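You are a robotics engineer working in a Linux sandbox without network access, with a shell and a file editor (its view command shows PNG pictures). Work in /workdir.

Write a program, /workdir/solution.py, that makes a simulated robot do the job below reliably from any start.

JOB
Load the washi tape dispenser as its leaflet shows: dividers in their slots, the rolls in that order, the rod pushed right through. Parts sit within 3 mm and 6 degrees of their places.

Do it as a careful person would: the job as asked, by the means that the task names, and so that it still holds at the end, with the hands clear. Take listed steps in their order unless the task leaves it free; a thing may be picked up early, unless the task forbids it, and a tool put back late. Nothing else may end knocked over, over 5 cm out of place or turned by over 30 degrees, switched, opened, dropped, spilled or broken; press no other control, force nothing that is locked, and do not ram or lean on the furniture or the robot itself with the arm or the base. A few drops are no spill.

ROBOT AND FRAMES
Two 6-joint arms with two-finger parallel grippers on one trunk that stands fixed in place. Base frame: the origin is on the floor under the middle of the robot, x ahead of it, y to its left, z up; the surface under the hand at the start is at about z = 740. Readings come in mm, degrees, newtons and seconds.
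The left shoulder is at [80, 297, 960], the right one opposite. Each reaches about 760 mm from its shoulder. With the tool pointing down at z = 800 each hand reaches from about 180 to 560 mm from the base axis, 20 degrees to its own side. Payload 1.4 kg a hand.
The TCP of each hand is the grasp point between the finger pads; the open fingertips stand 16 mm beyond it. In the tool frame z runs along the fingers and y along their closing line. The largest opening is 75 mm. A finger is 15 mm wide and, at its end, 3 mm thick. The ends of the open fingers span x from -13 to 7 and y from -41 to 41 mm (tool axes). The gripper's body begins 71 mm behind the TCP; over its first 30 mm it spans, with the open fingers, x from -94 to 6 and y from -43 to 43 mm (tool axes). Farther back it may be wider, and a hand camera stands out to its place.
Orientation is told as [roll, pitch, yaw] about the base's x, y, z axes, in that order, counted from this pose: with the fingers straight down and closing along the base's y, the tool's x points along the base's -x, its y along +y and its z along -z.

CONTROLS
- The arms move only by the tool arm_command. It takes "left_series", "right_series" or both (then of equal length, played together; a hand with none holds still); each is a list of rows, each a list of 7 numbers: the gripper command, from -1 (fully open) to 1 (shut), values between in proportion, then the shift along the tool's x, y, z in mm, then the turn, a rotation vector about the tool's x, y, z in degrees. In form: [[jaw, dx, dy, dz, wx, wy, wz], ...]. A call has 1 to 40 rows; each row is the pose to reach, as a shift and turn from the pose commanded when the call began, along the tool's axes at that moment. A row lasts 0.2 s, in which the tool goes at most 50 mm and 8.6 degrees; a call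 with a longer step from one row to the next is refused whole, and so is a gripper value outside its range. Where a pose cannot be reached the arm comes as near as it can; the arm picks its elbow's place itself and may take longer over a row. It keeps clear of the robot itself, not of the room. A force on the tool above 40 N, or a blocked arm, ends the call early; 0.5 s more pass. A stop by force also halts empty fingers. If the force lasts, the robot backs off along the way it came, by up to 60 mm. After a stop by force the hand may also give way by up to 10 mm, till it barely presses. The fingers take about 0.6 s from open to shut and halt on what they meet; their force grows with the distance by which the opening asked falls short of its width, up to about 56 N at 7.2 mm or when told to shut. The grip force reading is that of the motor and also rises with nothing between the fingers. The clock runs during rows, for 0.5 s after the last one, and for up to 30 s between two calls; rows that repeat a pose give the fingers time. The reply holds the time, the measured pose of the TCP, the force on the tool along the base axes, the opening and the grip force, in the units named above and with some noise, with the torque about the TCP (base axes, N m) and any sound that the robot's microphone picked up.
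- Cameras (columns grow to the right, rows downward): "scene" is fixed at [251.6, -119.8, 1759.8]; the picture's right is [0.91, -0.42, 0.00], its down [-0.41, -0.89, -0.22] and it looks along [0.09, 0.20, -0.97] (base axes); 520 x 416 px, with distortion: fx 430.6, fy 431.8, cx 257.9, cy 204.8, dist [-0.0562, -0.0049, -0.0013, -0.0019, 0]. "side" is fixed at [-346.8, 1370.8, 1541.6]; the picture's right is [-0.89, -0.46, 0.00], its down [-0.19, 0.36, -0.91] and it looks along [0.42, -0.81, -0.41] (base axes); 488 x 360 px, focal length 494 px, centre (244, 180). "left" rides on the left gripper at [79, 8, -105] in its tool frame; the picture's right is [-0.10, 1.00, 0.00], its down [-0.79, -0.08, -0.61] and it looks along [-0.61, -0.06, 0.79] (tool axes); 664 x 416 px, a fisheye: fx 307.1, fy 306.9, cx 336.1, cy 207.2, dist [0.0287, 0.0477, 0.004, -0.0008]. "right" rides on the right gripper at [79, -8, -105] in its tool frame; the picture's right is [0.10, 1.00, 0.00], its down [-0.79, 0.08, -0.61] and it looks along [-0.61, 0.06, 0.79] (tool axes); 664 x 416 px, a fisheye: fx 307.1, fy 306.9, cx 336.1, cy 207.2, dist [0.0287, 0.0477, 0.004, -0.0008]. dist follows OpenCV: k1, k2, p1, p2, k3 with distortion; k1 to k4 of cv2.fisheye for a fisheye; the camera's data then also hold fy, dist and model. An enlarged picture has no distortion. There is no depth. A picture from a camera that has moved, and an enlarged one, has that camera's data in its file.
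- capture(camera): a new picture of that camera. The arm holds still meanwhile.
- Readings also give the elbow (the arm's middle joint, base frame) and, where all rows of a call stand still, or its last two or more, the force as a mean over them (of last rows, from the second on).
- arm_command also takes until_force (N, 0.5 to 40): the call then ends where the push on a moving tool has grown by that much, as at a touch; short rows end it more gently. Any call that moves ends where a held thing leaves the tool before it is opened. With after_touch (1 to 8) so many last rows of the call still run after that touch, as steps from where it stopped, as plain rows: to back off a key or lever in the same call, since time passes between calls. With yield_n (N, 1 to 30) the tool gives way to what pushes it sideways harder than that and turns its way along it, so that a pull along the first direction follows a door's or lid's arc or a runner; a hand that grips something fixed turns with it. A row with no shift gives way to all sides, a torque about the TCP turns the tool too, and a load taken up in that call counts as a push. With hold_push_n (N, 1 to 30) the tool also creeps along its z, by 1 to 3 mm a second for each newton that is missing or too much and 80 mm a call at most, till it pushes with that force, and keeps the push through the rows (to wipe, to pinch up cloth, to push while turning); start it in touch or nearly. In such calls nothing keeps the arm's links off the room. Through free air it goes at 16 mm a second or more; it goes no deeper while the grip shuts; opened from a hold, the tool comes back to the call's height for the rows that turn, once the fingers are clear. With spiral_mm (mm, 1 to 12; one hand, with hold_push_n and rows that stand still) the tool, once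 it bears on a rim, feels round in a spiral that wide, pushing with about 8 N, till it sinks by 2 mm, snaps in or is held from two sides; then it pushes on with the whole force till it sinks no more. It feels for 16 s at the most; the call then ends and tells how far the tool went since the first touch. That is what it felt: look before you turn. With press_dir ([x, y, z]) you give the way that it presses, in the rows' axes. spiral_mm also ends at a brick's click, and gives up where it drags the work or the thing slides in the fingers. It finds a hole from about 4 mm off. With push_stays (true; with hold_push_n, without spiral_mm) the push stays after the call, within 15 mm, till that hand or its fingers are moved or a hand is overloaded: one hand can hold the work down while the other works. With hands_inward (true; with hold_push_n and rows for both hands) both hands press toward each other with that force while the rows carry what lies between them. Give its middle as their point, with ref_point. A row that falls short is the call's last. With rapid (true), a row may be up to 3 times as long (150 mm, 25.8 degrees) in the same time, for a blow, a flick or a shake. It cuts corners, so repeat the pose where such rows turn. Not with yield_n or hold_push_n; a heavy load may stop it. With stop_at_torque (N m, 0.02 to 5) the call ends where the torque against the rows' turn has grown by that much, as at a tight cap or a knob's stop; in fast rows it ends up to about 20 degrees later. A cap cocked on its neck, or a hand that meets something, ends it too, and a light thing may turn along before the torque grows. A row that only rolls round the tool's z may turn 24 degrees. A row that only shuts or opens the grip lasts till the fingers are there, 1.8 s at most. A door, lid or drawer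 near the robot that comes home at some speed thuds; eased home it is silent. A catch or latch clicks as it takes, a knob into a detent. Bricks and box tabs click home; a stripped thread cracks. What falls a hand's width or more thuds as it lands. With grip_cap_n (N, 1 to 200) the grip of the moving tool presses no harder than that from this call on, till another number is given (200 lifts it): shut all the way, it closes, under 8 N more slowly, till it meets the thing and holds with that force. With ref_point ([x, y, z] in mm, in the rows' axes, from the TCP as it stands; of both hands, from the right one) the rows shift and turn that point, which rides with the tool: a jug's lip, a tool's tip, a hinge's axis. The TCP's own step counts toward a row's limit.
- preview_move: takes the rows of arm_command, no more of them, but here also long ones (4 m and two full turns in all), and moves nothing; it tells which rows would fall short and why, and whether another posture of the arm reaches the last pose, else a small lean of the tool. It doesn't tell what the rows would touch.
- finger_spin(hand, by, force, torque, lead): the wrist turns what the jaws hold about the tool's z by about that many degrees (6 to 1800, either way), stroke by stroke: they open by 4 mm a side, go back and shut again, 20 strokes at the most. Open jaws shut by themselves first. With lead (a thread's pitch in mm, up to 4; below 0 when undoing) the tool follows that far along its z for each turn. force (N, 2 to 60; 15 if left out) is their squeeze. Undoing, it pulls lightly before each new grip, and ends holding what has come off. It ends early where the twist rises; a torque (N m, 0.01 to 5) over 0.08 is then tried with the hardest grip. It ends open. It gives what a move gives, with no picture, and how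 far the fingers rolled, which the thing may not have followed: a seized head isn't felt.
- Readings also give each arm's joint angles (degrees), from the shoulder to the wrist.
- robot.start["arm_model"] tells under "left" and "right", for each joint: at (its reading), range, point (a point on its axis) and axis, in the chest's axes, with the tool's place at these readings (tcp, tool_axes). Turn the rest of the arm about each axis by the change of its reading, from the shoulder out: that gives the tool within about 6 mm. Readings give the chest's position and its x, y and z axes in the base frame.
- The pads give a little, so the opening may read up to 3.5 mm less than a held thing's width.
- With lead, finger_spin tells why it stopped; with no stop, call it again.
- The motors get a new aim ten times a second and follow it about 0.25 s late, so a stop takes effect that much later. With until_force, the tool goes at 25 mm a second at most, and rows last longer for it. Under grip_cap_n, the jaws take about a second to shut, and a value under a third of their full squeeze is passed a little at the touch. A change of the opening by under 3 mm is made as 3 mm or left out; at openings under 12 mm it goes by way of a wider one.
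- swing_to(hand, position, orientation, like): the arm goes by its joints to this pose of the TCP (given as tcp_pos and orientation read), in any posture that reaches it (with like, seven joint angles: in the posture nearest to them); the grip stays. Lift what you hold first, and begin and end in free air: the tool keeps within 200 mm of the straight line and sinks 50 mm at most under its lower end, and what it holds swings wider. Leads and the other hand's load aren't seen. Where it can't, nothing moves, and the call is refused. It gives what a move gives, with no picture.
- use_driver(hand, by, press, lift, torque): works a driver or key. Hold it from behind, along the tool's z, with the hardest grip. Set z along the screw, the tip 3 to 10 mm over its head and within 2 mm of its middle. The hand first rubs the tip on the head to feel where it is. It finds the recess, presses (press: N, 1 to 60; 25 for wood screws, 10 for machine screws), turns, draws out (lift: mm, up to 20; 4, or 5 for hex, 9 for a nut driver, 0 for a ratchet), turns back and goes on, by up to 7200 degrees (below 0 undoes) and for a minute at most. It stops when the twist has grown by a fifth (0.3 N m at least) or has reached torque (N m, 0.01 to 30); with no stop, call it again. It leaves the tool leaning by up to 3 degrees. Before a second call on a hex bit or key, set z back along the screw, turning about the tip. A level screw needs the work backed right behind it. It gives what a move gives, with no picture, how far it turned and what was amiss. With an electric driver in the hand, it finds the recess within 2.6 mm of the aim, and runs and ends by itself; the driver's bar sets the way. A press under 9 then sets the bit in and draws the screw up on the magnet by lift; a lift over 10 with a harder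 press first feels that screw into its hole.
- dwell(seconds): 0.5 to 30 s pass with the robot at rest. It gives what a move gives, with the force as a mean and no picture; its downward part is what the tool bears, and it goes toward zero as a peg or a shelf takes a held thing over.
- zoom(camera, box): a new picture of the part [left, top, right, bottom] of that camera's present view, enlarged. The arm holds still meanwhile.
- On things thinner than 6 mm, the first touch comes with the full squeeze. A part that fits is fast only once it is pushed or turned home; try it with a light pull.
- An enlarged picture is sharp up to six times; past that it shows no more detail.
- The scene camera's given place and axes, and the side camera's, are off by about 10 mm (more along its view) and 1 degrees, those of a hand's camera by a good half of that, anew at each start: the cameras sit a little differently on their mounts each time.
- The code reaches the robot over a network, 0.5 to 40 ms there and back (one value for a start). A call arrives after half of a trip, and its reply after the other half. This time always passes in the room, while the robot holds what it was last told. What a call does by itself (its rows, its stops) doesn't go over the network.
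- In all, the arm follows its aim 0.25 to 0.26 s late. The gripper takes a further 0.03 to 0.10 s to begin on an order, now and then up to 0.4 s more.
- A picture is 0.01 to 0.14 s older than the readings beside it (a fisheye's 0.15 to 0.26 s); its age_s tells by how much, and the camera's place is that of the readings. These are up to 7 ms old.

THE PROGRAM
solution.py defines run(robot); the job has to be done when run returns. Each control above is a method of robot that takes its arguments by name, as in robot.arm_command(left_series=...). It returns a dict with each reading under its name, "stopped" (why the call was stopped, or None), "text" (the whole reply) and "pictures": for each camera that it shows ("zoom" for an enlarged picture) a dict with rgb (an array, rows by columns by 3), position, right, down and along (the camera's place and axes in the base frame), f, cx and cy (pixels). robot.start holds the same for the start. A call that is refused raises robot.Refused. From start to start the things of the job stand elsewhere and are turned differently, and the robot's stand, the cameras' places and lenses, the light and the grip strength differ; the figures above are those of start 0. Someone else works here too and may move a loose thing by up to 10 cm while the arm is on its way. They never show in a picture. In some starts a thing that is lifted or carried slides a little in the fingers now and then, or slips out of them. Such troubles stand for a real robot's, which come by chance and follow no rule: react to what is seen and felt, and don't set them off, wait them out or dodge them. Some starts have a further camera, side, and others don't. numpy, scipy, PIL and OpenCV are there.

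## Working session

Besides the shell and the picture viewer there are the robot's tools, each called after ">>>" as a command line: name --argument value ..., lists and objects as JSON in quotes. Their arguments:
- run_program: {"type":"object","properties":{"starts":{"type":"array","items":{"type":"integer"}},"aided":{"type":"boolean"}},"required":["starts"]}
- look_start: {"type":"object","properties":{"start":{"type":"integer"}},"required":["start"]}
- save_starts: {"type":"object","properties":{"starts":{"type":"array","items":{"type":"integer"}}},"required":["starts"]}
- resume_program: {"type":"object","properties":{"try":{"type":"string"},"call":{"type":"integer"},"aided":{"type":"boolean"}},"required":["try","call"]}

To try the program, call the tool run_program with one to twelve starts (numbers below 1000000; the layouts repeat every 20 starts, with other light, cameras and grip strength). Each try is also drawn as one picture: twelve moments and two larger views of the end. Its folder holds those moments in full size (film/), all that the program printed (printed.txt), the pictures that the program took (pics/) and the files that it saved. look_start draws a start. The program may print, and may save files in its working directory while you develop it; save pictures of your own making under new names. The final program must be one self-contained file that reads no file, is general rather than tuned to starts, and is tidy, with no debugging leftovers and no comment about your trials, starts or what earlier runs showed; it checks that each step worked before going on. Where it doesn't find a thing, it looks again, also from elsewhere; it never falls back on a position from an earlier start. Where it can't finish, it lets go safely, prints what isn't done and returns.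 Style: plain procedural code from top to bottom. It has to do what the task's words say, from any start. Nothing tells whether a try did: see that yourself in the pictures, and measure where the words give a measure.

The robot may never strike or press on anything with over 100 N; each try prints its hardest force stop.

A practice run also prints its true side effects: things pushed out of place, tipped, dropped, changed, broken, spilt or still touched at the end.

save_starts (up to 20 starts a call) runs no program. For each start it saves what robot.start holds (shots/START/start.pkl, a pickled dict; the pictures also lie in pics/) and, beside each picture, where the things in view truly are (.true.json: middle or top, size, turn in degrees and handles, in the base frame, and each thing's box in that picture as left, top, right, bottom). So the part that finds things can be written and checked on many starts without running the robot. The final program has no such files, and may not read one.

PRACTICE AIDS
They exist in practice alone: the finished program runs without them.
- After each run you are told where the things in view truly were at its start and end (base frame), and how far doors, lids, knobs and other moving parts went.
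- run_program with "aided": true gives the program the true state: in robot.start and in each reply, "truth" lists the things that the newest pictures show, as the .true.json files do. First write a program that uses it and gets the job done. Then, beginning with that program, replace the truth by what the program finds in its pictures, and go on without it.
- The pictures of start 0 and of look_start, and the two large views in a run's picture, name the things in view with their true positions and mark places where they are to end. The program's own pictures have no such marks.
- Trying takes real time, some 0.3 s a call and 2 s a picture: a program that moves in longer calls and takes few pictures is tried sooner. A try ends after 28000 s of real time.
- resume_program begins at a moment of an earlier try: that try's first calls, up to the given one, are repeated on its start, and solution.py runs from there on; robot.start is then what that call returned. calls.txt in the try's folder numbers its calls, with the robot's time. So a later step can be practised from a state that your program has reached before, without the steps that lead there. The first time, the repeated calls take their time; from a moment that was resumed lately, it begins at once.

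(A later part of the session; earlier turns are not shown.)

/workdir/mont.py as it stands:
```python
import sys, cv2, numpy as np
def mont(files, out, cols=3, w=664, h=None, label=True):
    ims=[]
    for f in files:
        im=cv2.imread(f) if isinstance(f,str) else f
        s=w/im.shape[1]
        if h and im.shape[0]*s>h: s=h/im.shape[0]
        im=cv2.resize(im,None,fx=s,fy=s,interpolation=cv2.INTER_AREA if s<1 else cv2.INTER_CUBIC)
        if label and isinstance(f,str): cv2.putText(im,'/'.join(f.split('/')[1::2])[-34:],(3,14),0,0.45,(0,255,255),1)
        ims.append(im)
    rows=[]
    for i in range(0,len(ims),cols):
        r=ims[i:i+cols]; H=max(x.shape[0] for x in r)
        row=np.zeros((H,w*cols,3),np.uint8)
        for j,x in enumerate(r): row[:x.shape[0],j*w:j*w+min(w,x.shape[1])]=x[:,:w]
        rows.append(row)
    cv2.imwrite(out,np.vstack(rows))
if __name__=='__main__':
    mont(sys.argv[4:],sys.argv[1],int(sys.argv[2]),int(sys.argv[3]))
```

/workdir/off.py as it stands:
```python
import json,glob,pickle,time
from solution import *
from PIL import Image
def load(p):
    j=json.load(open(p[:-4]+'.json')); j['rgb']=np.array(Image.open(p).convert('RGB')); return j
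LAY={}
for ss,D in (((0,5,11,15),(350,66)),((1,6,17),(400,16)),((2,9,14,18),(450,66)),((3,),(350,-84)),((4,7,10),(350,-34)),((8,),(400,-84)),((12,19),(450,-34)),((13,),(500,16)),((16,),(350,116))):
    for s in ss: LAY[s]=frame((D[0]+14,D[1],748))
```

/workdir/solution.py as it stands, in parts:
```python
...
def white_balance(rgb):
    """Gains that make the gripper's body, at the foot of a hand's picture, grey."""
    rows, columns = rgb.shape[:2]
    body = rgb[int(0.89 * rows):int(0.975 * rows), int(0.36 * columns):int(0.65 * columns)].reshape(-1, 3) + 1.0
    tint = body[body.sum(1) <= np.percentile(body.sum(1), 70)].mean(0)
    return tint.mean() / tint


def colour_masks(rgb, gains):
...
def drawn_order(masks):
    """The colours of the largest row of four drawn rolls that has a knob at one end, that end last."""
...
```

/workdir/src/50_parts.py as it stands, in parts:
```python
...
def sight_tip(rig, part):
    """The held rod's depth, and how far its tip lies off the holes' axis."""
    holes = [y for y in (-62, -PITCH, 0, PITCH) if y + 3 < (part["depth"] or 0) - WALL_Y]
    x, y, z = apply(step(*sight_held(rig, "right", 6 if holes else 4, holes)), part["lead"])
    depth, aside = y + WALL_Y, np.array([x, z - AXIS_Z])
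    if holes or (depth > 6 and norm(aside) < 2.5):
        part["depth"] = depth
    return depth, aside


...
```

```bash
cd /workdir && ./lg 21 | sed -n '55,70p' | cut -c1-200; ls runs/017_start21 | grep -E "o0(3[6-9]|4|5[01])"; ls runs/017_start33 | grep -E "o16[0-5]"; python3 mont.py /tmp/m.jpg 3 600 runs/017_start21/o050*.jpg runs/017_start21/o051*.jpg runs/017_start21/o078*.jpg runs/017_start33/o162*.jpg runs/017_start33/o163*.jpg runs/017_start21/o079*.jpg
```

```text
 feel 0 -3.00 [-27.97 0.29 26.21] [3.9 5.7 5.4]
 feel 0 -3.00 [-27.96 -0.38 26.29] [-3.4 -1.8 2.4]
 feel 0 -3.00 [-28.2 -1.48 25.61] [-1.6 -0.5 1.8]
 feel 0 -3.00 [-28.06 -2.55 21.72] [0.8 3.1 2.6]
held divider 0.65 [0.7 0.79 0.48] [-0.45 29.29 18.85 -0.91 6.62 2.14] dT [0.2 0.1 -0.2 0.1 -0. 0.1] dG [0.1 0.2 0.3 0.1 -0.1 -0.] F [0.8 3.1 2.6] 77.30 34
held divider 0.64 [0.69 0.74 0.52] [-0.31 29.53 8.79 0.61 0.62 0.83] dT [-0.4 -0.1 -1.6 -0. 0. -0.3] dG [-0.8 -0.1 0.1 -0.1 0.2 -0.] F [-5.2 -2.1 3.8] 81.80 36
RESULT divider 0.76 [-0.14 -0.26 0.14 -0.3 0.29 -0.53]
 watch left 0.70 [1.2 -0.2 0. 0. 0. 0.2] err [-14.5 -1.4 2.2 0.4 -1.1 4.3]
 watch right 0.73 [-31.9 6.5 -0.7 0.1 1.7 0.6] err [19.7 4.5 0.1 2.1 -3. 5.1]
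spot divider right 29.26 0.29 [44.31 -300.8 0.04 -0.09 -0.01 8.3]
spot divider right 22.15 0.36 [38.18 -216. 0.01 -0.09 0. 0.39]
spot divider right 14.25 0.11 [-81.68 -321.39 -0.28 0.08 -0.06 -78.47]
 watch right 0.77 [-2.7 2.5 -5. 0.1 0.4 -0.4] err [22.7 2.2 5.3 1.9 -3.4 5.5]
 watch left 0.75 [-4.2 0.4 1.3 -0.2 0.1 -0.] err [-10.8 -2.5 1.6 0.6 -1.2 4.3]
spot divider left 88.35 0.77 [41.67 -299.2 -2.11 -0.08 -0.01 4.78]
spot divider left 12.37 0.26 [-99.4 -191.78 -0.03 -0.05 -0.04 81.09]
o036_held.jpg
o037_held.jpg
o038_seated.jpg
o039_seated.jpg
o040_map.jpg
o041_spot.jpg
o042_spot.jpg
o043_spot.jpg
o044_map.jpg
o045_spot.jpg
o046_spot.jpg
o047_loose.jpg
o048_loose.jpg
o049_loose.jpg
o050_held.jpg
o051_held.jpg
o160_held.jpg
o161_held.jpg
o162_seated.jpg
o163_seated.jpg
o164_map.jpg
o165_map.jpg
```

View /tmp/m.jpg

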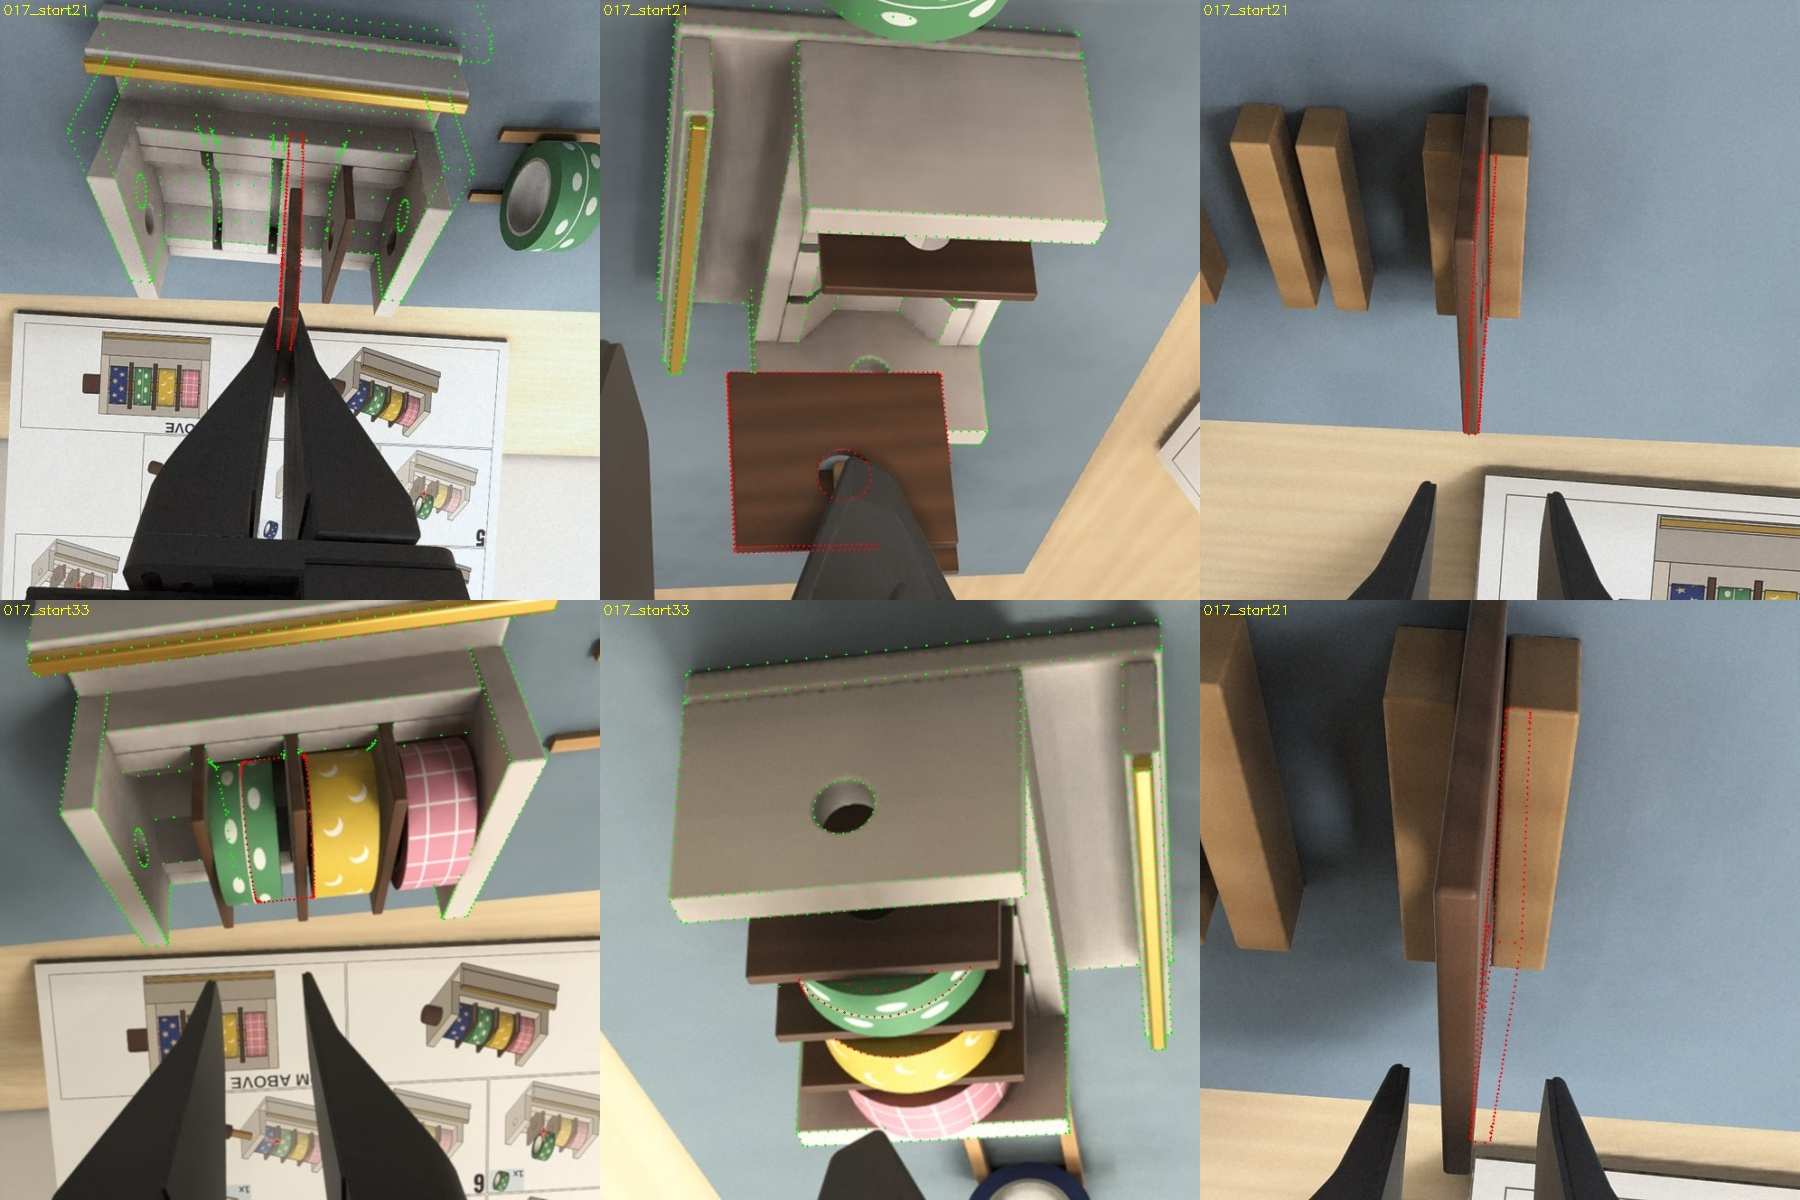

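```bash
cd /workdir && ./lg 21 | sed -n '18,29p;42,46p' | cut -c1-200 | sed 's/held divider//'; ./lg 21 | awk '/held rod/ || /  push/' | sed -n '22,48p' | cut -c1-200 | sed 's/held rod//'
```

```text
 watch left 0.73 [0.6 0.8 0.2 0. -0.1 0.] err [3.3 2. 1.7 0.3 -1.1 0.3]
loose divider 0.79 [-4.2 3.87 -1.37 1.03 0.51 -0.14] 7
loose divider 0.79 [-1.05 -0.41 -1.09 -0.08 0.68 -0.34] 8
loose divider 0.79 [-0.18 -0.22 -0.93 -0.03 0.47 0.06] 9
closed 3.5 49.5 30.70
 0.70 [0.75 0.7 0.69] [-4.7 31.13 73.35 0.02 0.19 0.81] dT [5.5 2.2 -4.2 -0.4 1.7 -0.5] dG [3.6 -0.3 -0.9 -0.1 -1.3 0.2] F [-2.5 -3.1 -1.3] 37.10 10
 0.69 [0.75 0.77 0.54] [-1.57 29.23 60.11 -0.14 6.65 -0.26] dT [0.2 0.8 0.8 -0.1 -0.2 0.1] dG [-0.2 0. 0.2 0. -0.2 -0.1] F [-3.8 -3.9 -1.] 39.50 12
 0.66 [0.7 0.81 0.52] [-3.02 28.68 31.76 0.21 7.12 1.59] dT [-0.1 -0.8 -0. 0.1 0.2 -0.] dG [-0.1 0.8 -0.3 0.2 -0.2 1.5] F [-2.8 -2.5 0.3] 41.70 14
 0.66 [0.7 0.83 0.52] [-3.06 29.72 31.44 0.68 7.2 0.27] dT [-0.1 -0.1 -0.3 -0. -0. 0.] dG [-0.1 0.1 -0.1 0.1 0.1 0.1] F [-3.4 -3.2 -0.6] 43.30 16
 feel 1 0 [24.72 0. 27.93] [-3.4 -3.2 -0.6]
 feel 1 0 [24.24 -0.37 26.29] [-1.2 -0.8 0.3]
 feel 1 0 [24.81 -0.43 24.53] [-2.8 -3.2 0.3]
 feel 0 3.00 [-28.87 -0.41 24.54] [1.9 3.3 4.7]
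 feel 0 3.00 [-28.91 -0.14 24.27] [-3.6 -1.3 3.2]
 feel 0 3.00 [-28.87 0.31 24.07] [-0.1 0.9 4.4]
 feel 0 3.00 [-28.58 0.79 24.21] [0.4 2.4 3.9]
 feel 0 3.00 [-28.04 2.04 23.7] [-6.2 -4.1 4.7]
 0.68 [0.34 0.75 0.74] [-0.01 -1.68 37.39 -0.02 -0.31 0.01] dT [1.7 -0.4 -0.2 0.2 -0.2 -0.2] dG [0. -0.1 0. 0.1 0. 0.] F [-3. -28. -0.1] 582.50 249
 0.67 [0.37 0.61 0.6] [-0.04 21.1 37.43 0.03 -0.64 0.04] dT [0.2 1.9 2.8 0.5 -0.4 -0.3] dG [0. -0.1 -1.4 -5. 0. -0.1] F [-1.3 -19.5 -3.6] 585.20 251
 0.66 [0.48 0.61 0.41] [-0.02 22.47 37.34 -0.07 -0.11 0.02] dT [0.1 -0.5 0.2 0.1 -0.6 -0.] dG [0.1 -0.3 -0.5 -0.4 0. -0.7] F [-1.8 -0.9 1.3] 596.30 256
 0.67 [0.51 0.61 0.54] [-0.03 22.23 37.35 -0.07 0.11 0.04] dT [1.8 -1.5 -0.9 0.3 0.1 0.2] dG [-0.1 -0.2 0.4 0.9 -0. 0.5] F [-3.6 -5.1 4.2] 599.40 258
 0.66 [0.48 0.58 0.35] [0. 22.17 37.42 0.03 0.86 -0.] dT [-0.4 -0.3 -0.8 -0.3 0.8 0.4] dG [-0. -0.5 0.7 2.2 -0. 0.5] F [-2.8 -7.7 3.9] 602.00 260
 0.66 [0.48 0.4 0.17] [0. 17.69 37.39 -0.01 0.05 -0.] dT [1.1 0.4 -0.7 0.3 0.1 -0.3] dG [0.2 -3.7 1.7 -0.7 0. -0.1] F [-3.7 -8.2 2.1] 605.10 262
 0.67 [0.43 0.35 0.2] [0. 13.7 37.4 0.01 0.25 -0.] dT [0.3 0. -0.7 0.1 0.5 0.3] dG [0.2 -4.2 2. -0.3 0. 0.3] F [1.3 -10.4 5.4] 608.20 264
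 0.67 [0.48 0.38 0.21] [-0. 16.7 37.4 -0.01 -0.03 0.] dT [-1.2 -0.1 -0.6 0.7 0.5 0.1] dG [-0.1 1.4 -0.6 0.5 0. -0.] F [1.9 -12.3 3.2] 611.30 266
 0.66 [0.41 0.51 0.19] [-0. 21.35 37.42 0.02 0.67 0.] dT [-2. -0.2 -3.7 -0.3 3.7 0.1] dG [-0.2 4.2 -1.4 3.3 0. -0.4] F [-3.9 -15.1 4.] 614.50 268
 0.66 [0.22 0.65 0.24] [-0. 21.85 37.41 0.02 0.8 0.] dT [-0. -0.3 -4.2 -0.1 2.8 -0.1] dG [-0. 0.5 -0.4 -0.5 0. -0.] F [1.7 -18.2 10.9] 617.70 270
 0.65 [0.24 0.65 0.23] [-0. 21.74 37.41 0.01 1.36 0.] dT [1.4 -0.4 -1.5 -0.4 0.3 -0.3] dG [-0.1 -0.4 -0.4 -3.3 0. 0.1] F [-4.3 -21.9 9.3] 620.80 272
 0.66 [0.28 0.66 0.26] [-0. 22.31 37.4 -0. 1.09 0.] dT [1. -0.5 -0.1 -0.4 0.1 -0.1] dG [-0. -0.2 -0. -0.6 -0. 0.] F [1. -24.9 6.9] 623.80 274
 0.66 [0.27 0.68 0.23] [0. 22.68 37.39 -0.01 1.13 -0.] dT [1.6 -0.3 -0.3 -0.6 -0.2 -0.2] dG [0.1 -0.1 -0. -0.4 0. -0.4] F [-0.7 -27.8 7.4] 626.90 276
 0.66 [0.32 0.64 0.16] [-0.01 28.48 37.41 0.01 -0.32 0.01] dT [-2.5 -0.2 1.9 0.8 2.1 -0.4] dG [-0.2 1. 0. 2.4 -0. 0.6] F [-2. -30.2 4.8] 629.50 278
 0.66 [0.51 0.3 0.18] [0.01 22.14 37.41 0.02 -0.19 -0.01] dT [-3.3 0.4 -0.8 -0.7 2.6 -0.8] dG [0.6 -5.3 2.7 -1. 0. 0.5] F [-1.1 -0.2 2.6] 694.30 288
 0.66 [0.52 0.3 0.14] [0. 19.5 37.4 -0. 0.03 -0.01] dT [-0.9 -0.5 -1.3 -0.5 1.4 -0.7] dG [0.4 -6.3 3.2 -0.4 0. 0.4] F [-1. -1.8 1.2] 744.90 295
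 0.66 [0.36 0.53 0.15] [0. 22.53 37.41 0.02 -0.24 -0.01] dT [-1.2 -0.3 -4.7 -0.3 2.7 -0.8] dG [0.2 0.2 0.1 0.9 0. 1.1] F [-1.8 -1.2 0.7] 802.50 303
 0.67 [0.34 0.62 0.17] [0.01 23.7 37.41 0.01 0.95 -0.01] dT [0.4 -1.7 -0.1 -1. 0.1 -0.3] dG [-0. -0.3 0.3 1.1 0. -0.5] F [-3.7 -6.7 3.1] 805.50 305
 0.67 [0.28 0.64 0.16] [-0. 23.64 37.41 0.01 0.73 0.] dT [-0.4 -0.3 -1.5 -0.1 1.3 -0.] dG [-0.1 -0.4 0.8 2.1 -0. 0.6] F [0. -7.3 6.7] 808.60 307
 0.67 [0.3 0.63 0.12] [0. 23.74 37.41 0.01 0.73 -0.01] dT [-0.2 -0.2 -1.5 -0.7 1.4 0.] dG [-0. 0.2 0. 0.5 -0. 0.2] F [1.4 -8.1 6.1] 811.70 309
 0.66 [0.24 0.62 0.18] [0. 23.58 37.41 0.01 1.22 -0.] dT [0. -0.4 -1.7 -0.6 1.4 0.2] dG [-0.1 -0. -0. -0.2 -0. 0.2] F [-2.4 -11.7 8.5] 814.80 311
 0.66 [0.2 0.63 0.16] [0. 23.82 37.4 0. 0.24 -0.01] dT [0.3 -0.1 -0.8 0.1 0.4 -0.5] dG [-0.1 -0.2 -0.3 -1.6 0. 0.2] F [0.7 -12.2 7.7] 817.80 313
 0.66 [0.26 0.65 0.22] [-0. 25.27 37.41 0.01 0.85 0.] dT [0.5 -0.6 0.9 -0.2 -0.1 -0.3] dG [0. 0.3 -0.1 0.1 0. -0.3] F [-4.7 -17.7 6.1] 820.90 315
 0.67 [0.24 0.63 0.24] [-0. 25.53 37.4 0.01 -1.44 0.] dT [0.2 -0. -0.8 1.4 0.4 -1.2] dG [-0.1 -0.2 0.1 -0.1 0. 0.1] F [-0.9 -18.1 7.9] 824.00 317
 0.66 [0.23 0.65 0.22] [-0. 24.68 37.4 0. 0.77 0.] dT [2.3 -0.2 -0.1 -1.1 -0.4 0.9] dG [-0.1 -0.2 -0. -0.5 -0. 0.6] F [-5.7 -20.2 6.] 826.60 319
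 0.66 [0.24 0.66 0.17] [-0. 26.65 37.39 -0.01 0.71 0.] dT [-0.5 -0.4 0.3 0. 0.1 -0.1] dG [0. -0. 0. 0. 0. -0.1] F [-1.9 -23.2 9.1] 829.60 321
 0.66 [0.22 0.64 0.16] [-0.01 26.99 37.39 -0.01 0.69 0.01] dT [1. 0.2 0.2 0. 0.1 0.2] dG [-0. 0. 0.1 0.6 0. 0.2] F [-5.5 -24.3 5.5] 832.20 323
```

```bash
cd /workdir && ./lg 21 | sed -n '30,34p' | cut -c1-200 | sed 's/held divider//'; ./lg 21 | awk '/held rod/' | sed -n '1,22p' | cut -c1-200 | sed 's/held rod//'; python3 mont.py /tmp/m.jpg 3 600 runs/017_start21/o237*.jpg runs/017_start21/o249*.jpg runs/017_start21/o250*.jpg runs/017_start21/o251*.jpg runs/017_start21/o252*.jpg runs/017_start21/o28[0-9]_loose.jpg
```

```text
 feel 1 0 [24.32 -0.23 22.63] [0.7 0.7 0.7]
 0.65 [0.7 0.84 0.52] [-3.25 29.74 25.62 0.59 7.13 0.26] dT [-0.1 0.2 0.3 0.1 0.1 0.] dG [0.2 0. -0.2 -0.1 -0.2 0.1] F [0.7 0.7 0.7] 47.40 18
 0.66 [0.69 0.82 0.5] [-0.75 29.95 23.86 0.03 7.29 0.19] dT [0.6 0.4 -0.3 -0.2 -0. 0.] dG [-0. -0. 0.2 0. -0.1 -0.1] F [-6.7 -5.9 -0.3] 49.00 20
 0.66 [0.7 0.81 0.5] [-0.72 29.9 24.27 -0.16 7.4 -0.11] dT [0.1 -0.1 0.4 0.1 0. -0.1] dG [-0. 0. 0.2 0. -0. -0.] F [-2.6 -2.7 -0.7] 50.60 22
 0.66 [0.71 0.82 0.5] [-0.84 29.82 23.35 -0.02 7.38 0.03] dT [0.5 0.1 0.1 -0. 0.1 -0.1] dG [0. -0. -0.1 -0. 0.1 0.] F [-1. -0.5 -0.8] 52.30 24
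 0.75 [0.69 0.78 0.72] [1.06 -86.91 93.59 0.97 -0.02 0.3] dT [-0.4 -2.4 -2.2 -0.1 -0.3 0.] dG [0.1 -0.4 1.1 0.1 -0. -0.3] F [-2.1 -0.2 -0.2] 514.40 207
 0.72 [0.52 0.9 0.82] [1.1 -76.74 39.07 0.06 -0.39 -0.4] dT [-0.3 0.6 -0.4 0.1 -0. -0.1] dG [-0. -0.1 0. 0. 0. 0.] F [-0.8 0. 0.9] 517.30 209
 0.69 [0.56 0.89 0.74] [-0.11 -66.28 38.1 0.33 -0.85 -0.05] dT [-1.1 0.4 0.2 0. -0.1 -0.1] dG [-0. -0.1 0.1 -0. -0. 0.1] F [-1.7 -1.7 1.6] 532.40 211
 0.70 [0.56 0.86 0.75] [-0.4 -60.4 37.08 0. -0.69 -0.02] dT [0.1 0.1 -0. -0. 0.1 0.1] dG [0. 0.1 -0. 0.1 -0. -0.] F [-2.1 -2.3 0.4] 535.00 213
 0.70 [0.47 0.92 0.81] [-0.34 -61.75 37.21 1.18 -0.45 -0.17] dT [2.2 -0.4 0.6 -0.1 -0.3 -0.] dG [-0.1 -0.1 0.7 3.7 -0. 0.4] F [-2.3 -6. 1.2] 537.60 215
 0.70 [0.47 0.92 0.82] [-0.29 -61.65 37.18 1.37 -0.16 -0.35] dT [0.4 -0.1 0.3 -0. 0.1 -0.] dG [-0. 0. 0. 0.3 0. -0.] F [2. -4.4 -0.3] 540.20 217
 0.70 [0.54 0.89 0.78] [-0.22 -60.29 37.08 0.37 0.04 -0.75] dT [-1. 0.6 -0.4 0. 0.6 0.3] dG [0. 0.1 -0.3 -0.9 -0. -0.1] F [0.9 -6.7 -0.8] 542.90 219
 0.70 [0.57 0.89 0.77] [-0.31 -59.23 37.35 0.4 0.16 -0.47] dT [0.1 -0. -0.3 -0.1 0.1 0.] dG [-0. -0.1 -0.1 -0.7 0. -0.] F [-2.3 -8.9 -0.4] 545.50 221
 0.70 [0.53 0.88 0.77] [-0.32 -58.09 37.46 0.58 0.05 -0.31] dT [0.6 -0.1 -0.2 0. 0. 0.1] dG [0. 0.1 -0.1 -0.2 0. -0.] F [-2.4 -12.5 -1.1] 548.20 223
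 0.70 [0.44 0.89 0.8] [0.03 -58.46 37.45 0.97 -0.15 -0.5] dT [2.2 -0.6 0.1 0.2 -0.4 -0.1] dG [-0. -0.3 0.1 -0.3 -0. 0.] F [1. -12.7 -1.] 550.90 225
 0.70 [0.43 0.87 0.77] [0.04 -54.91 37.4 0. -0.13 -0.28] dT [0.4 0.4 0.1 -0.1 0. -0.1] dG [0. -0.1 -0.2 -1.1 0. -0.1] F [-3.3 -15.8 -1.8] 553.50 227
 0.70 [0.49 0.88 0.81] [0.11 -47.97 37.23 -0.65 -0.15 -0.43] dT [-1.1 0.4 -0.3 0. 0.4 0.2] dG [0. 0.2 -0.2 -0.4 0. -0.] F [1.1 -13.1 -1.3] 556.20 229
 0.70 [0.49 0.86 0.8] [0.13 -35.71 36.72 -1.48 -0.13 -0.27] dT [-0.6 0.6 -0.1 0. 0. -0.1] dG [-0. -0. -0.3 -1.3 0. 0.1] F [-3.6 -15.2 -0.4] 558.90 231
 0.69 [0.44 0.83 0.77] [0.07 -22.22 36.25 -1.65 0.04 -0.09] dT [0.4 0.2 -0.3 -0.2 -0.1 0.1] dG [-0. -0.2 -0. -0.6 0. 0.] F [-2.6 -14.8 -0.6] 561.50 233
 0.68 [0.4 0.69 0.44] [-0.15 -11.67 37.24 -0.3 0.6 0.29] dT [2. -1.4 0.9 -0.6 -0.7 -0.5] dG [-0.1 1.8 -1. 1.2 0. -0.] F [-2.5 -19.5 -0.2] 564.10 235
 0.68 [0.43 0.68 0.51] [-0.14 -3.8 37.27 -0.2 -0.45 0.22] dT [-0.1 -0.2 0.3 -0.1 0. -0.5] dG [0. -0.2 0.2 1.2 -0. -0.] F [2.3 -17.5 -2.] 566.70 237
 0.68 [0.34 0.77 0.53] [-0.11 -4.62 37.28 -0.19 -0.1 0.18] dT [1.8 -0.9 1.5 -0.3 -1.1 -0.4] dG [0. -1.6 1.1 0. 0. 0.1] F [-1.5 -22.1 -1.5] 569.30 239
 0.68 [0.37 0.78 0.63] [-0.07 -1.67 37.26 -0.19 -0.49 0.1] dT [2.6 0.1 -1.6 0. -0.3 -0.2] dG [0. -0.5 0.1 -0.8 0. -0.] F [2.6 -19.6 -2.] 571.90 241
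 0.68 [0.33 0.77 0.59] [-0.07 -0.64 37.27 -0.18 0.34 0.11] dT [0.8 -0.5 1.2 -0.4 -0.7 0.2] dG [0. -0.1 0. -0. 0. 0.1] F [-3.3 -22.5 -2.1] 574.60 243
 0.69 [0.36 0.77 0.68] [-0.04 -1.6 37.28 -0.16 0.17 0.05] dT [2.4 -0.5 0.5 -0.1 -0.5 -0.1] dG [0. -0.4 0.3 0.6 0. 0.] F [2.7 -22.7 -1.1] 577.20 245
 0.68 [0.36 0.76 0.68] [-0.02 -1.71 37.32 -0.11 -0.53 0.03] dT [1.1 -1. -0.3 -0. -0. -0.3] dG [-0. -0.2 0.2 0.6 0. 0.1] F [3.4 -24.2 -1.] 579.90 247
 0.68 [0.34 0.75 0.74] [-0.01 -1.68 37.39 -0.02 -0.31 0.01] dT [1.7 -0.4 -0.2 0.2 -0.2 -0.2] dG [0. -0.1 0. 0.1 0. 0.] F [-3. -28. -0.1] 582.50 249
```

View /tmp/m.jpg

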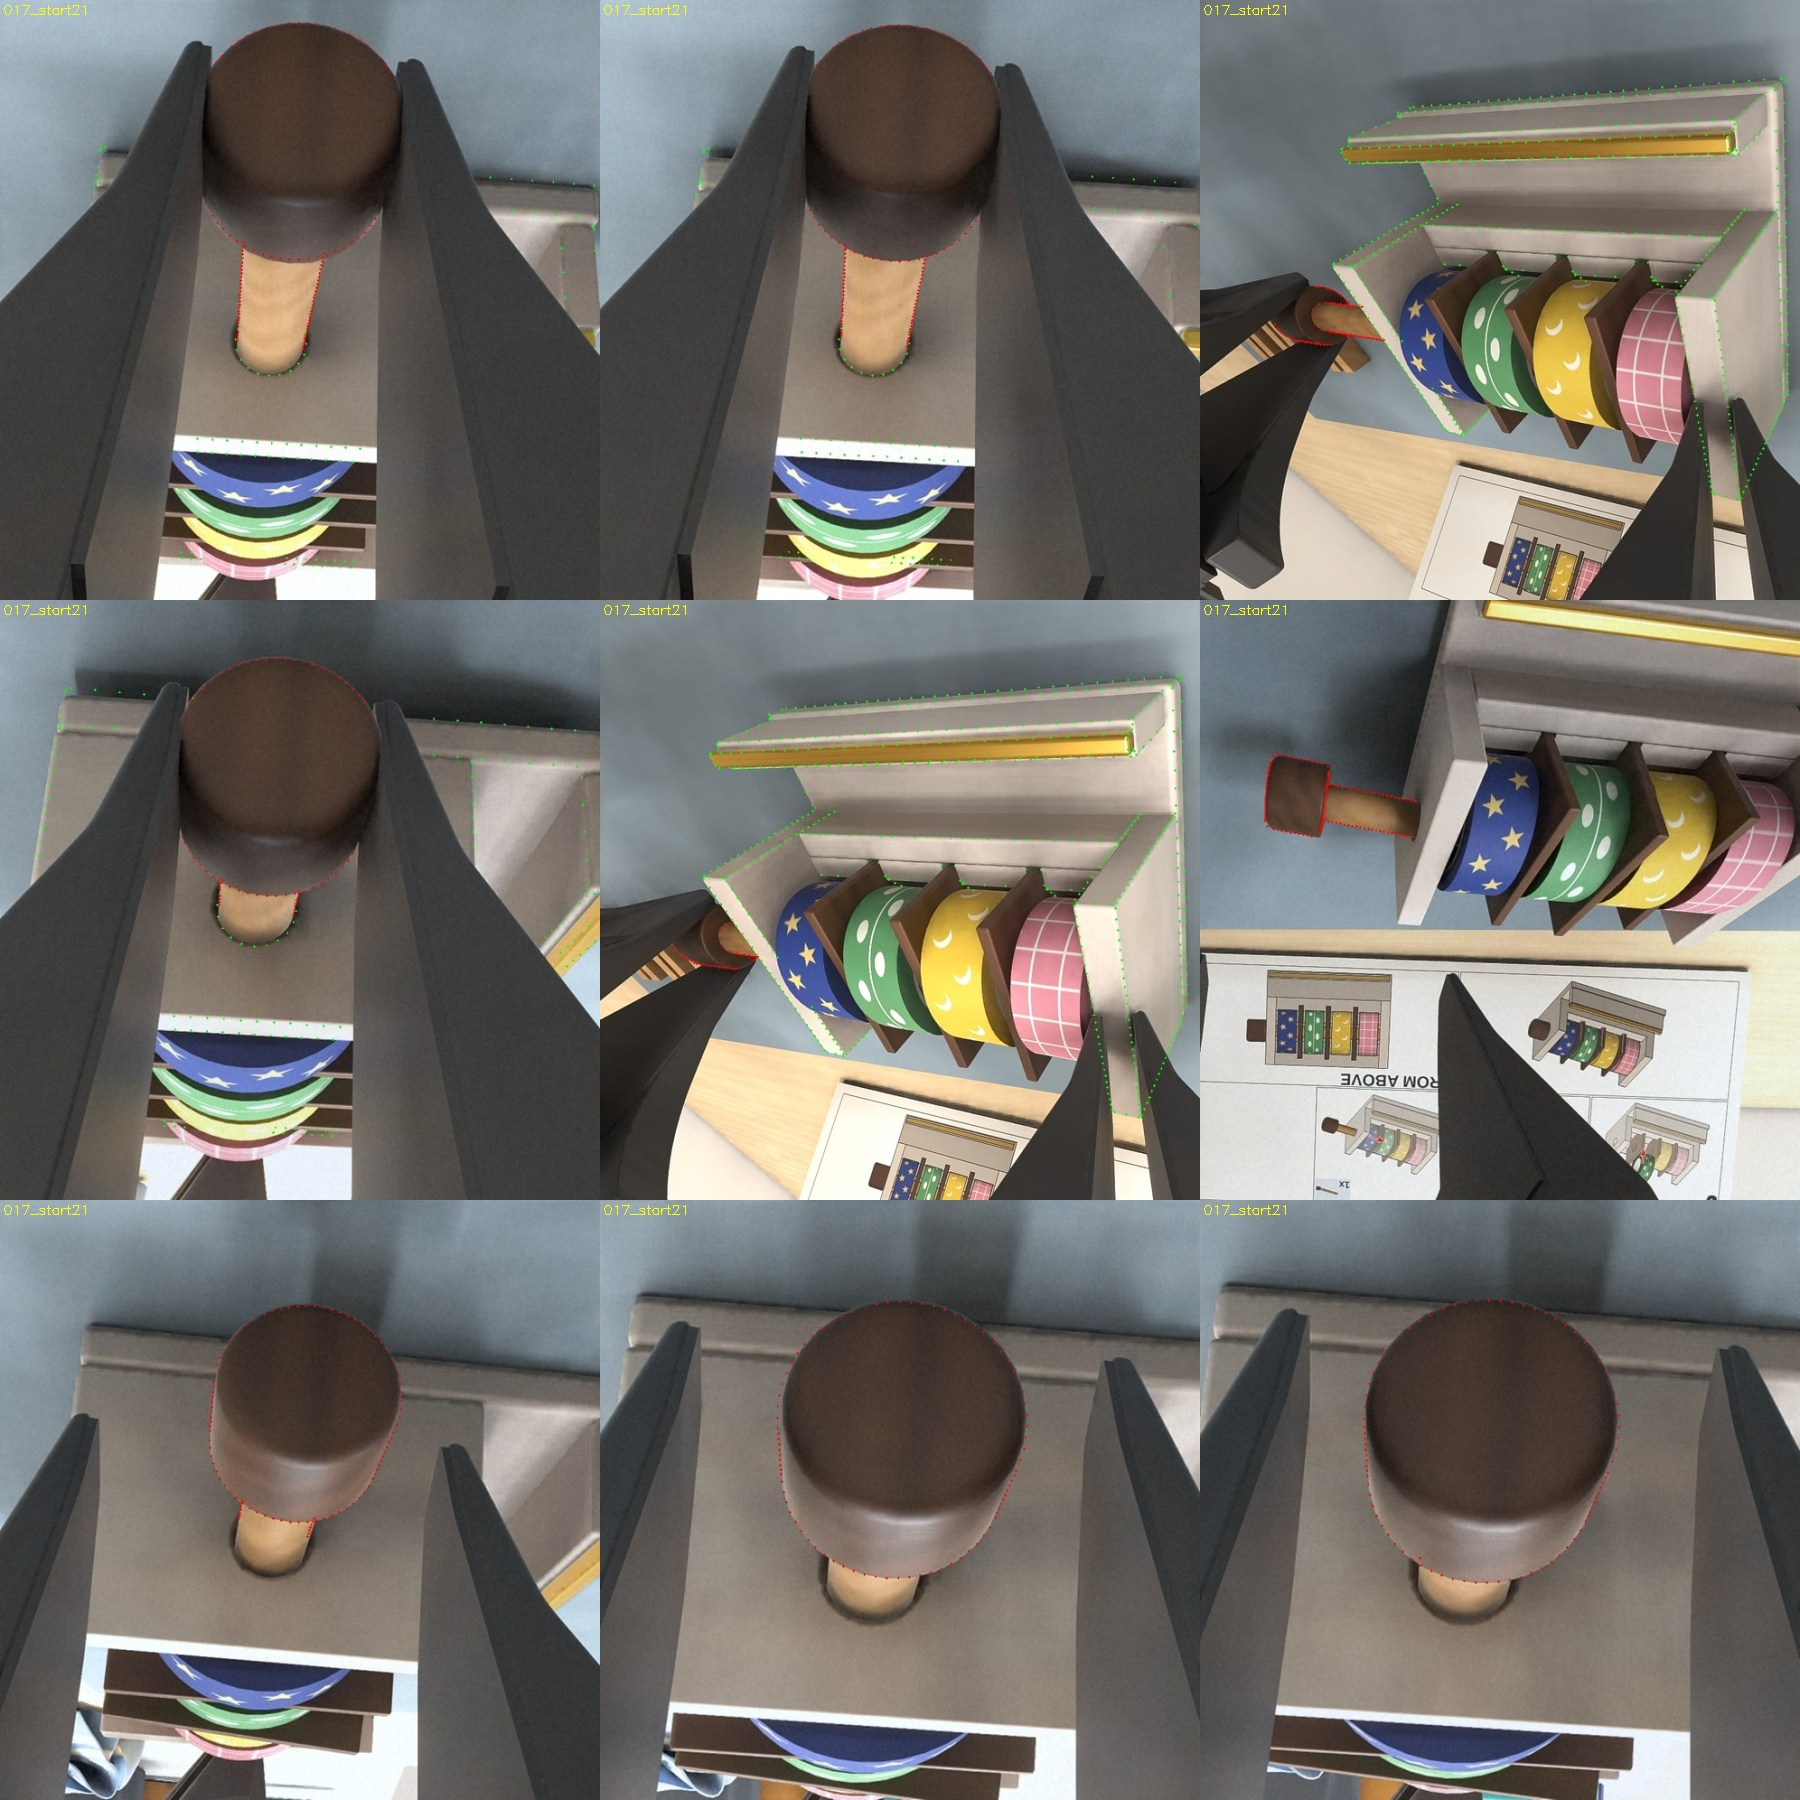

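```bash
cd /workdir && ./lg 33 | sed -n '/TROUBLE the green roll is not where/,$p' | cut -c1-160; ./lg 33 | sed -n '1,/order \[/p' | cut -c1-160; ls runs/017_start33 | tail -12; ls runs/017_start33/pics | head -20
```

```text
TROUBLE the green roll is not where it was 384.50 407
spot left [512.34 -55.2 748.] 0 0.53 [577.58 -58.47 665.18 -3.39 -1.94 -0.57]
 watch left 0.17 [22.4 21. -26.1 -2. -3.1 2.2] err [3.4 -48.6 144.5 6.5 8.1 -0.2]
 watch left 0.16 [22.3 23.9 -34.1 -0.4 -3.6 2.2] err [5.6 -45.5 147. 4.9 8.6 -0.3]
TROUBLE the dispenser is not where it was 401.00 416
spot left [653.13 -201.92 748.] 0 0.42 [663.14 -154.23 714.01 1.17 2.21 -0.55]
spot left [653.13 -201.92 748.] 16 0.45 [675.74 -168.7 700.02 10.98 8.01 13.2]
spot left [653.13 -201.92 748.] -16 0.38 [646.07 -157.7 719.02 -9.44 13.14 -17.86]
spot left [653.13 -201.92 748.] 32 0.53 [690.05 -182.51 759.2 2.58 -1.03 42.31]
 watch left 0.08 [37.2 -4.2 15.6 -1.8 1.8 7.5] err [-7. -15.4 65.8 4.5 4.9 -5.5]
 watch left 0.09 [40.4 -4. 15.7 -2.2 1.9 6.3] err [-11.9 -22.9 67.2 4.8 5.1 -4.3]
TROUBLE the dispenser is not where it was 418.60 425
/workdir/runs/017_start33
mount left 0.79 [-5.53 -4.39 -2.34 0.29 -0.53 -0.12]
mount right 0.73 [-3.33 5. 5.64 -0.22 -0.79 -0.27]
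spot left [532.48 -62.76 748.] 0 0.53 [536.23 -10.92 744.36 -2.03 -3.32 -0.26]
 watch left 0.64 [-9.1 22.6 26.9 0.9 0.3 0.1] err [21.5 -28.2 -2.6 1.2 3. -0.1]
 watch right 0.68 [-34.8 37.2 14.9 3.7 2.2 2.3] err [17. -25. 1.5 -3.7 -2.1 -2.3]
NOTE dispenser [517.2 13.4 748. 0. 0. 1.5] [-4. -4.8 -2.6 1.1 3. 1.7] [5.9 -1.2 1.5 -3.6 -2.2 -0.6]
 watch left 0.69 [0.8 0.8 -0.4 0.2 -0.1 -0.] err [-4.4 -5. -2.9 0.9 3.2 1.7]
NOTE order None
 watch left 0.69 [-0.1 -0.5 -0. 0. 0. -0.] err [-4.6 -4.4 -3.1 0.9 3.1 1.7]
NOTE order None
 watch right 0.70 [-0.2 1.2 1.2 0.2 0.4 -0.3] err [6.1 -1.8 1. -3.8 -2.6 -0.3]
row ['blue', 'green', 'yellow', 'pink'] [94. 243. 325. 313.] 16.22 [0.52 0.] 0.77
row ['pink', 'yellow', 'green', 'blue'] [52. 168. 180. 195.] 12.38 [0. 0.24] 0.82
NOTE order ['pink', 'yellow', 'green', 'blue']
o179_loose.jpg
o180_map.jpg
o181_spot.jpg
o182_nodisp.jpg
o183_nodisp.jpg
o184_map.jpg
o185_spot.jpg
o186_nodisp.jpg
o187_nodisp.jpg
pics
printed.txt
solution.py
000_left.json
000_left.png
000_right.json
000_right.png
000_scene.json
000_scene.png
000_side.json
000_side.png
002_zoom.json
002_zoom.png
004_zoom.json
004_zoom.png
005_left.json
005_left.png
006_zoom.json
006_zoom.png
009_zoom.json
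009_zoom.png
011_zoom.json
011_zoom.png
```

```bash
cd /workdir && R=runs/017_start33; ls $R/pics | grep -E "^0(1|2)[0-9]_(left|right).png"; python3 mont.py /tmp/m.jpg 3 600 $R/o181_spot.jpg $R/o182_nodisp.jpg $R/o185_spot.jpg $(ls $R/pics/0[12][0-9]_right.png | head -2) $(ls $R/pics/0[12][0-9]_left.png | head -1)
```

```text
016_right.png
021_right.png
026_left.png
```

View /tmp/m.jpg

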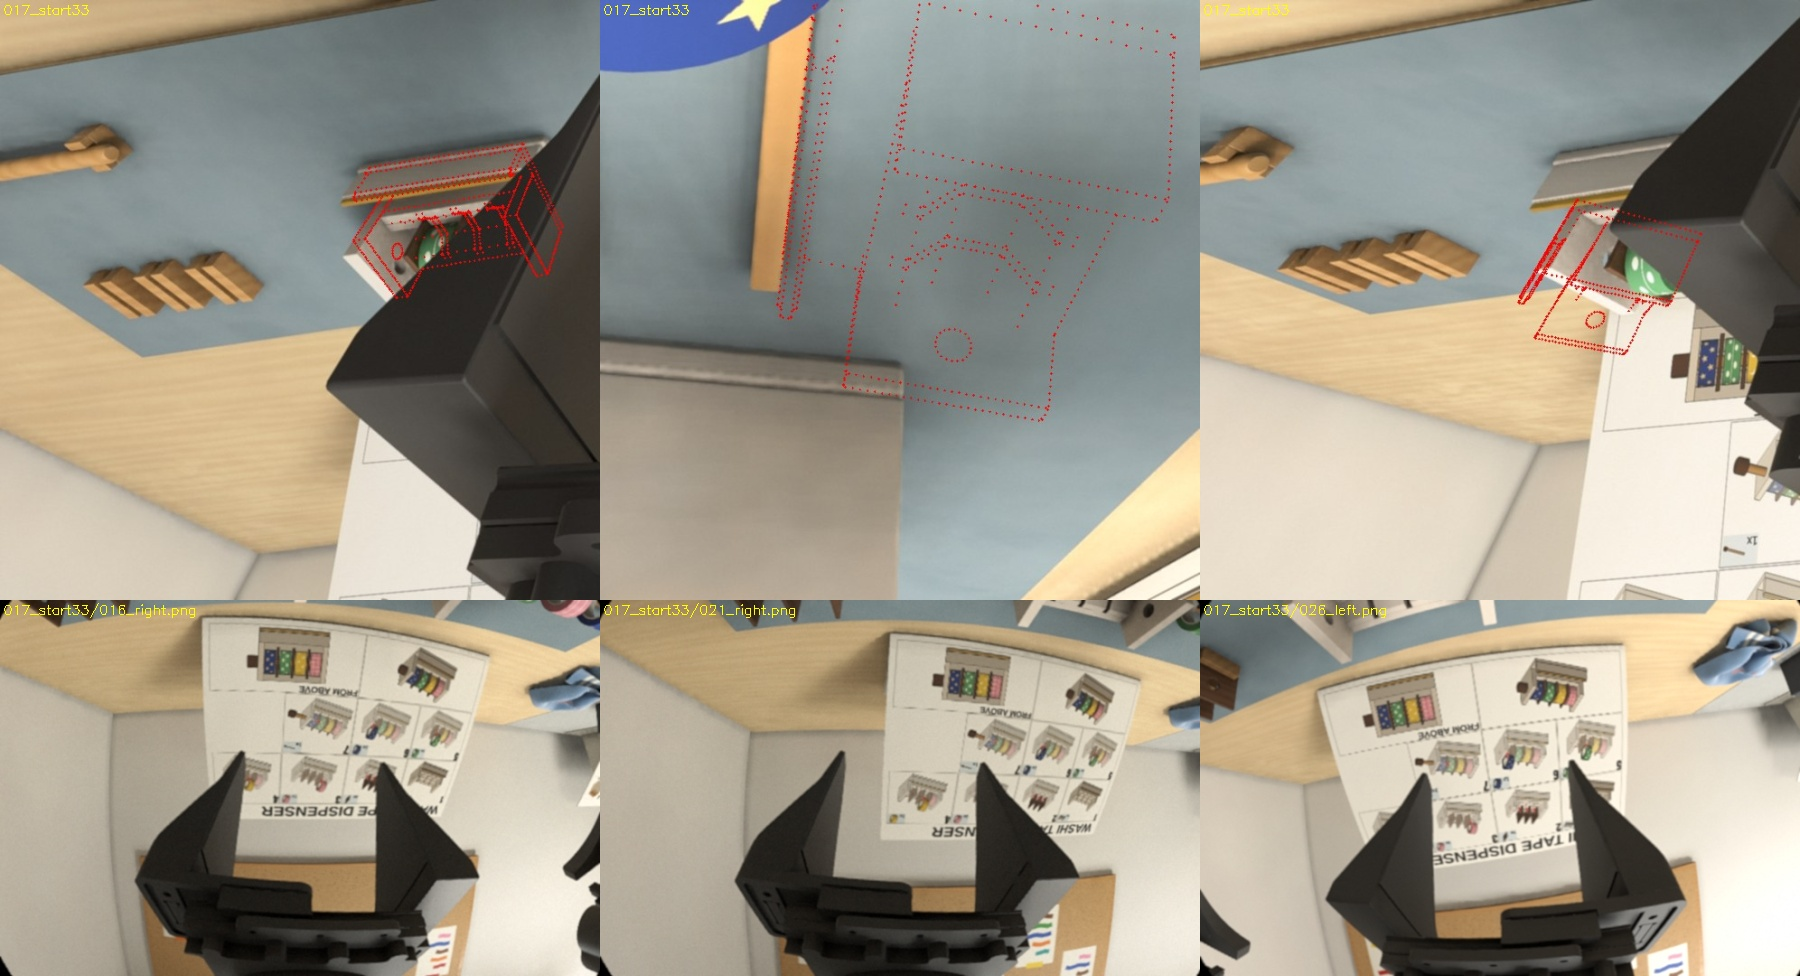

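```bash
cd /workdir && cat t6.py; cat > t9.py <<'EOF'
import solution as S, numpy as np, cv2, sys
S.log=lambda *a: print(*a)
R='runs/017_start33/pics/'
ims=[]
for f,h in (('016_right','right'),('021_right','right'),('026_left','left')):
    rgb=cv2.imread(R+f+'.png')[:,:,::-1]
    g0=S.white_balance(cv2.imread(R+f'000_{h}.png')[:,:,::-1]); g1=S.white_balance(rgb)
    print(f,g0,g1, rgb[100:110,250:260].mean((0,1)))
    m=S.colour_masks(rgb,g0); print(S.drawn_order(m))
    im=rgb.copy()//3
    for k,c in (('paper',(90,90,90)),('wood',(200,120,0)),('pink',(255,0,255)),('yellow',(255,255,0)),('green',(0,255,0)),('blue',(0,0,255))): im[m[k]]=c
    ims+= [rgb[10:170,130:560,::-1], im[10:170,130:560,::-1]]
import mont; mont.mont([np.ascontiguousarray(i) for i in ims],'/tmp/m.jpg',2,860)
EOF
python3 t9.py
```

```text
import pickle,glob,os,numpy as np,solution
from solution import *
from off import load
solution.log=lambda *a: print('    ',*[np.round(x,2) if not isinstance(x,(str,list)) else x for x in a])
for r in ('014_start3','014_start13'):
    rgb=pickle.load(open(f'runs/{r}/survey.pkl','rb'))['leaf'][0]['rgb']
    print(r,drawn_order(colour_masks(rgb,white_balance(rgb))))
for s in range(20):
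    for h in ('left','right'):
        rgb=load(f'shots/{s}/pics/000_{h}.png')['rgb']
        o=drawn_order(colour_masks(rgb,white_balance(rgb)))
        if o: print(s,h,o)
016_right [0.94180748 0.98433999 1.0842427 ] [0.88482269 0.98127881 1.17543109] [206.93 199.15 180.32]
None
021_right [0.94180748 0.98433999 1.0842427 ] [0.90046702 0.98316858 1.14633467] [150.99 129.    93.26]
None
026_left [0.92072604 0.99807537 1.09652459] [0.89111176 0.98378959 1.16099683] [169.92 145.91 127.97]
row ['blue', 'green', 'yellow', 'pink'] [ 94. 243. 325. 313.] 16.221589354253464 [0.5233631 0.       ] 0.773275156810267
row ['pink', 'yellow', 'green', 'blue'] [ 52. 168. 180. 195.] 12.384573130213708 [0.         0.23718105] 0.8240373864763162
['pink', 'yellow', 'green', 'blue']
```

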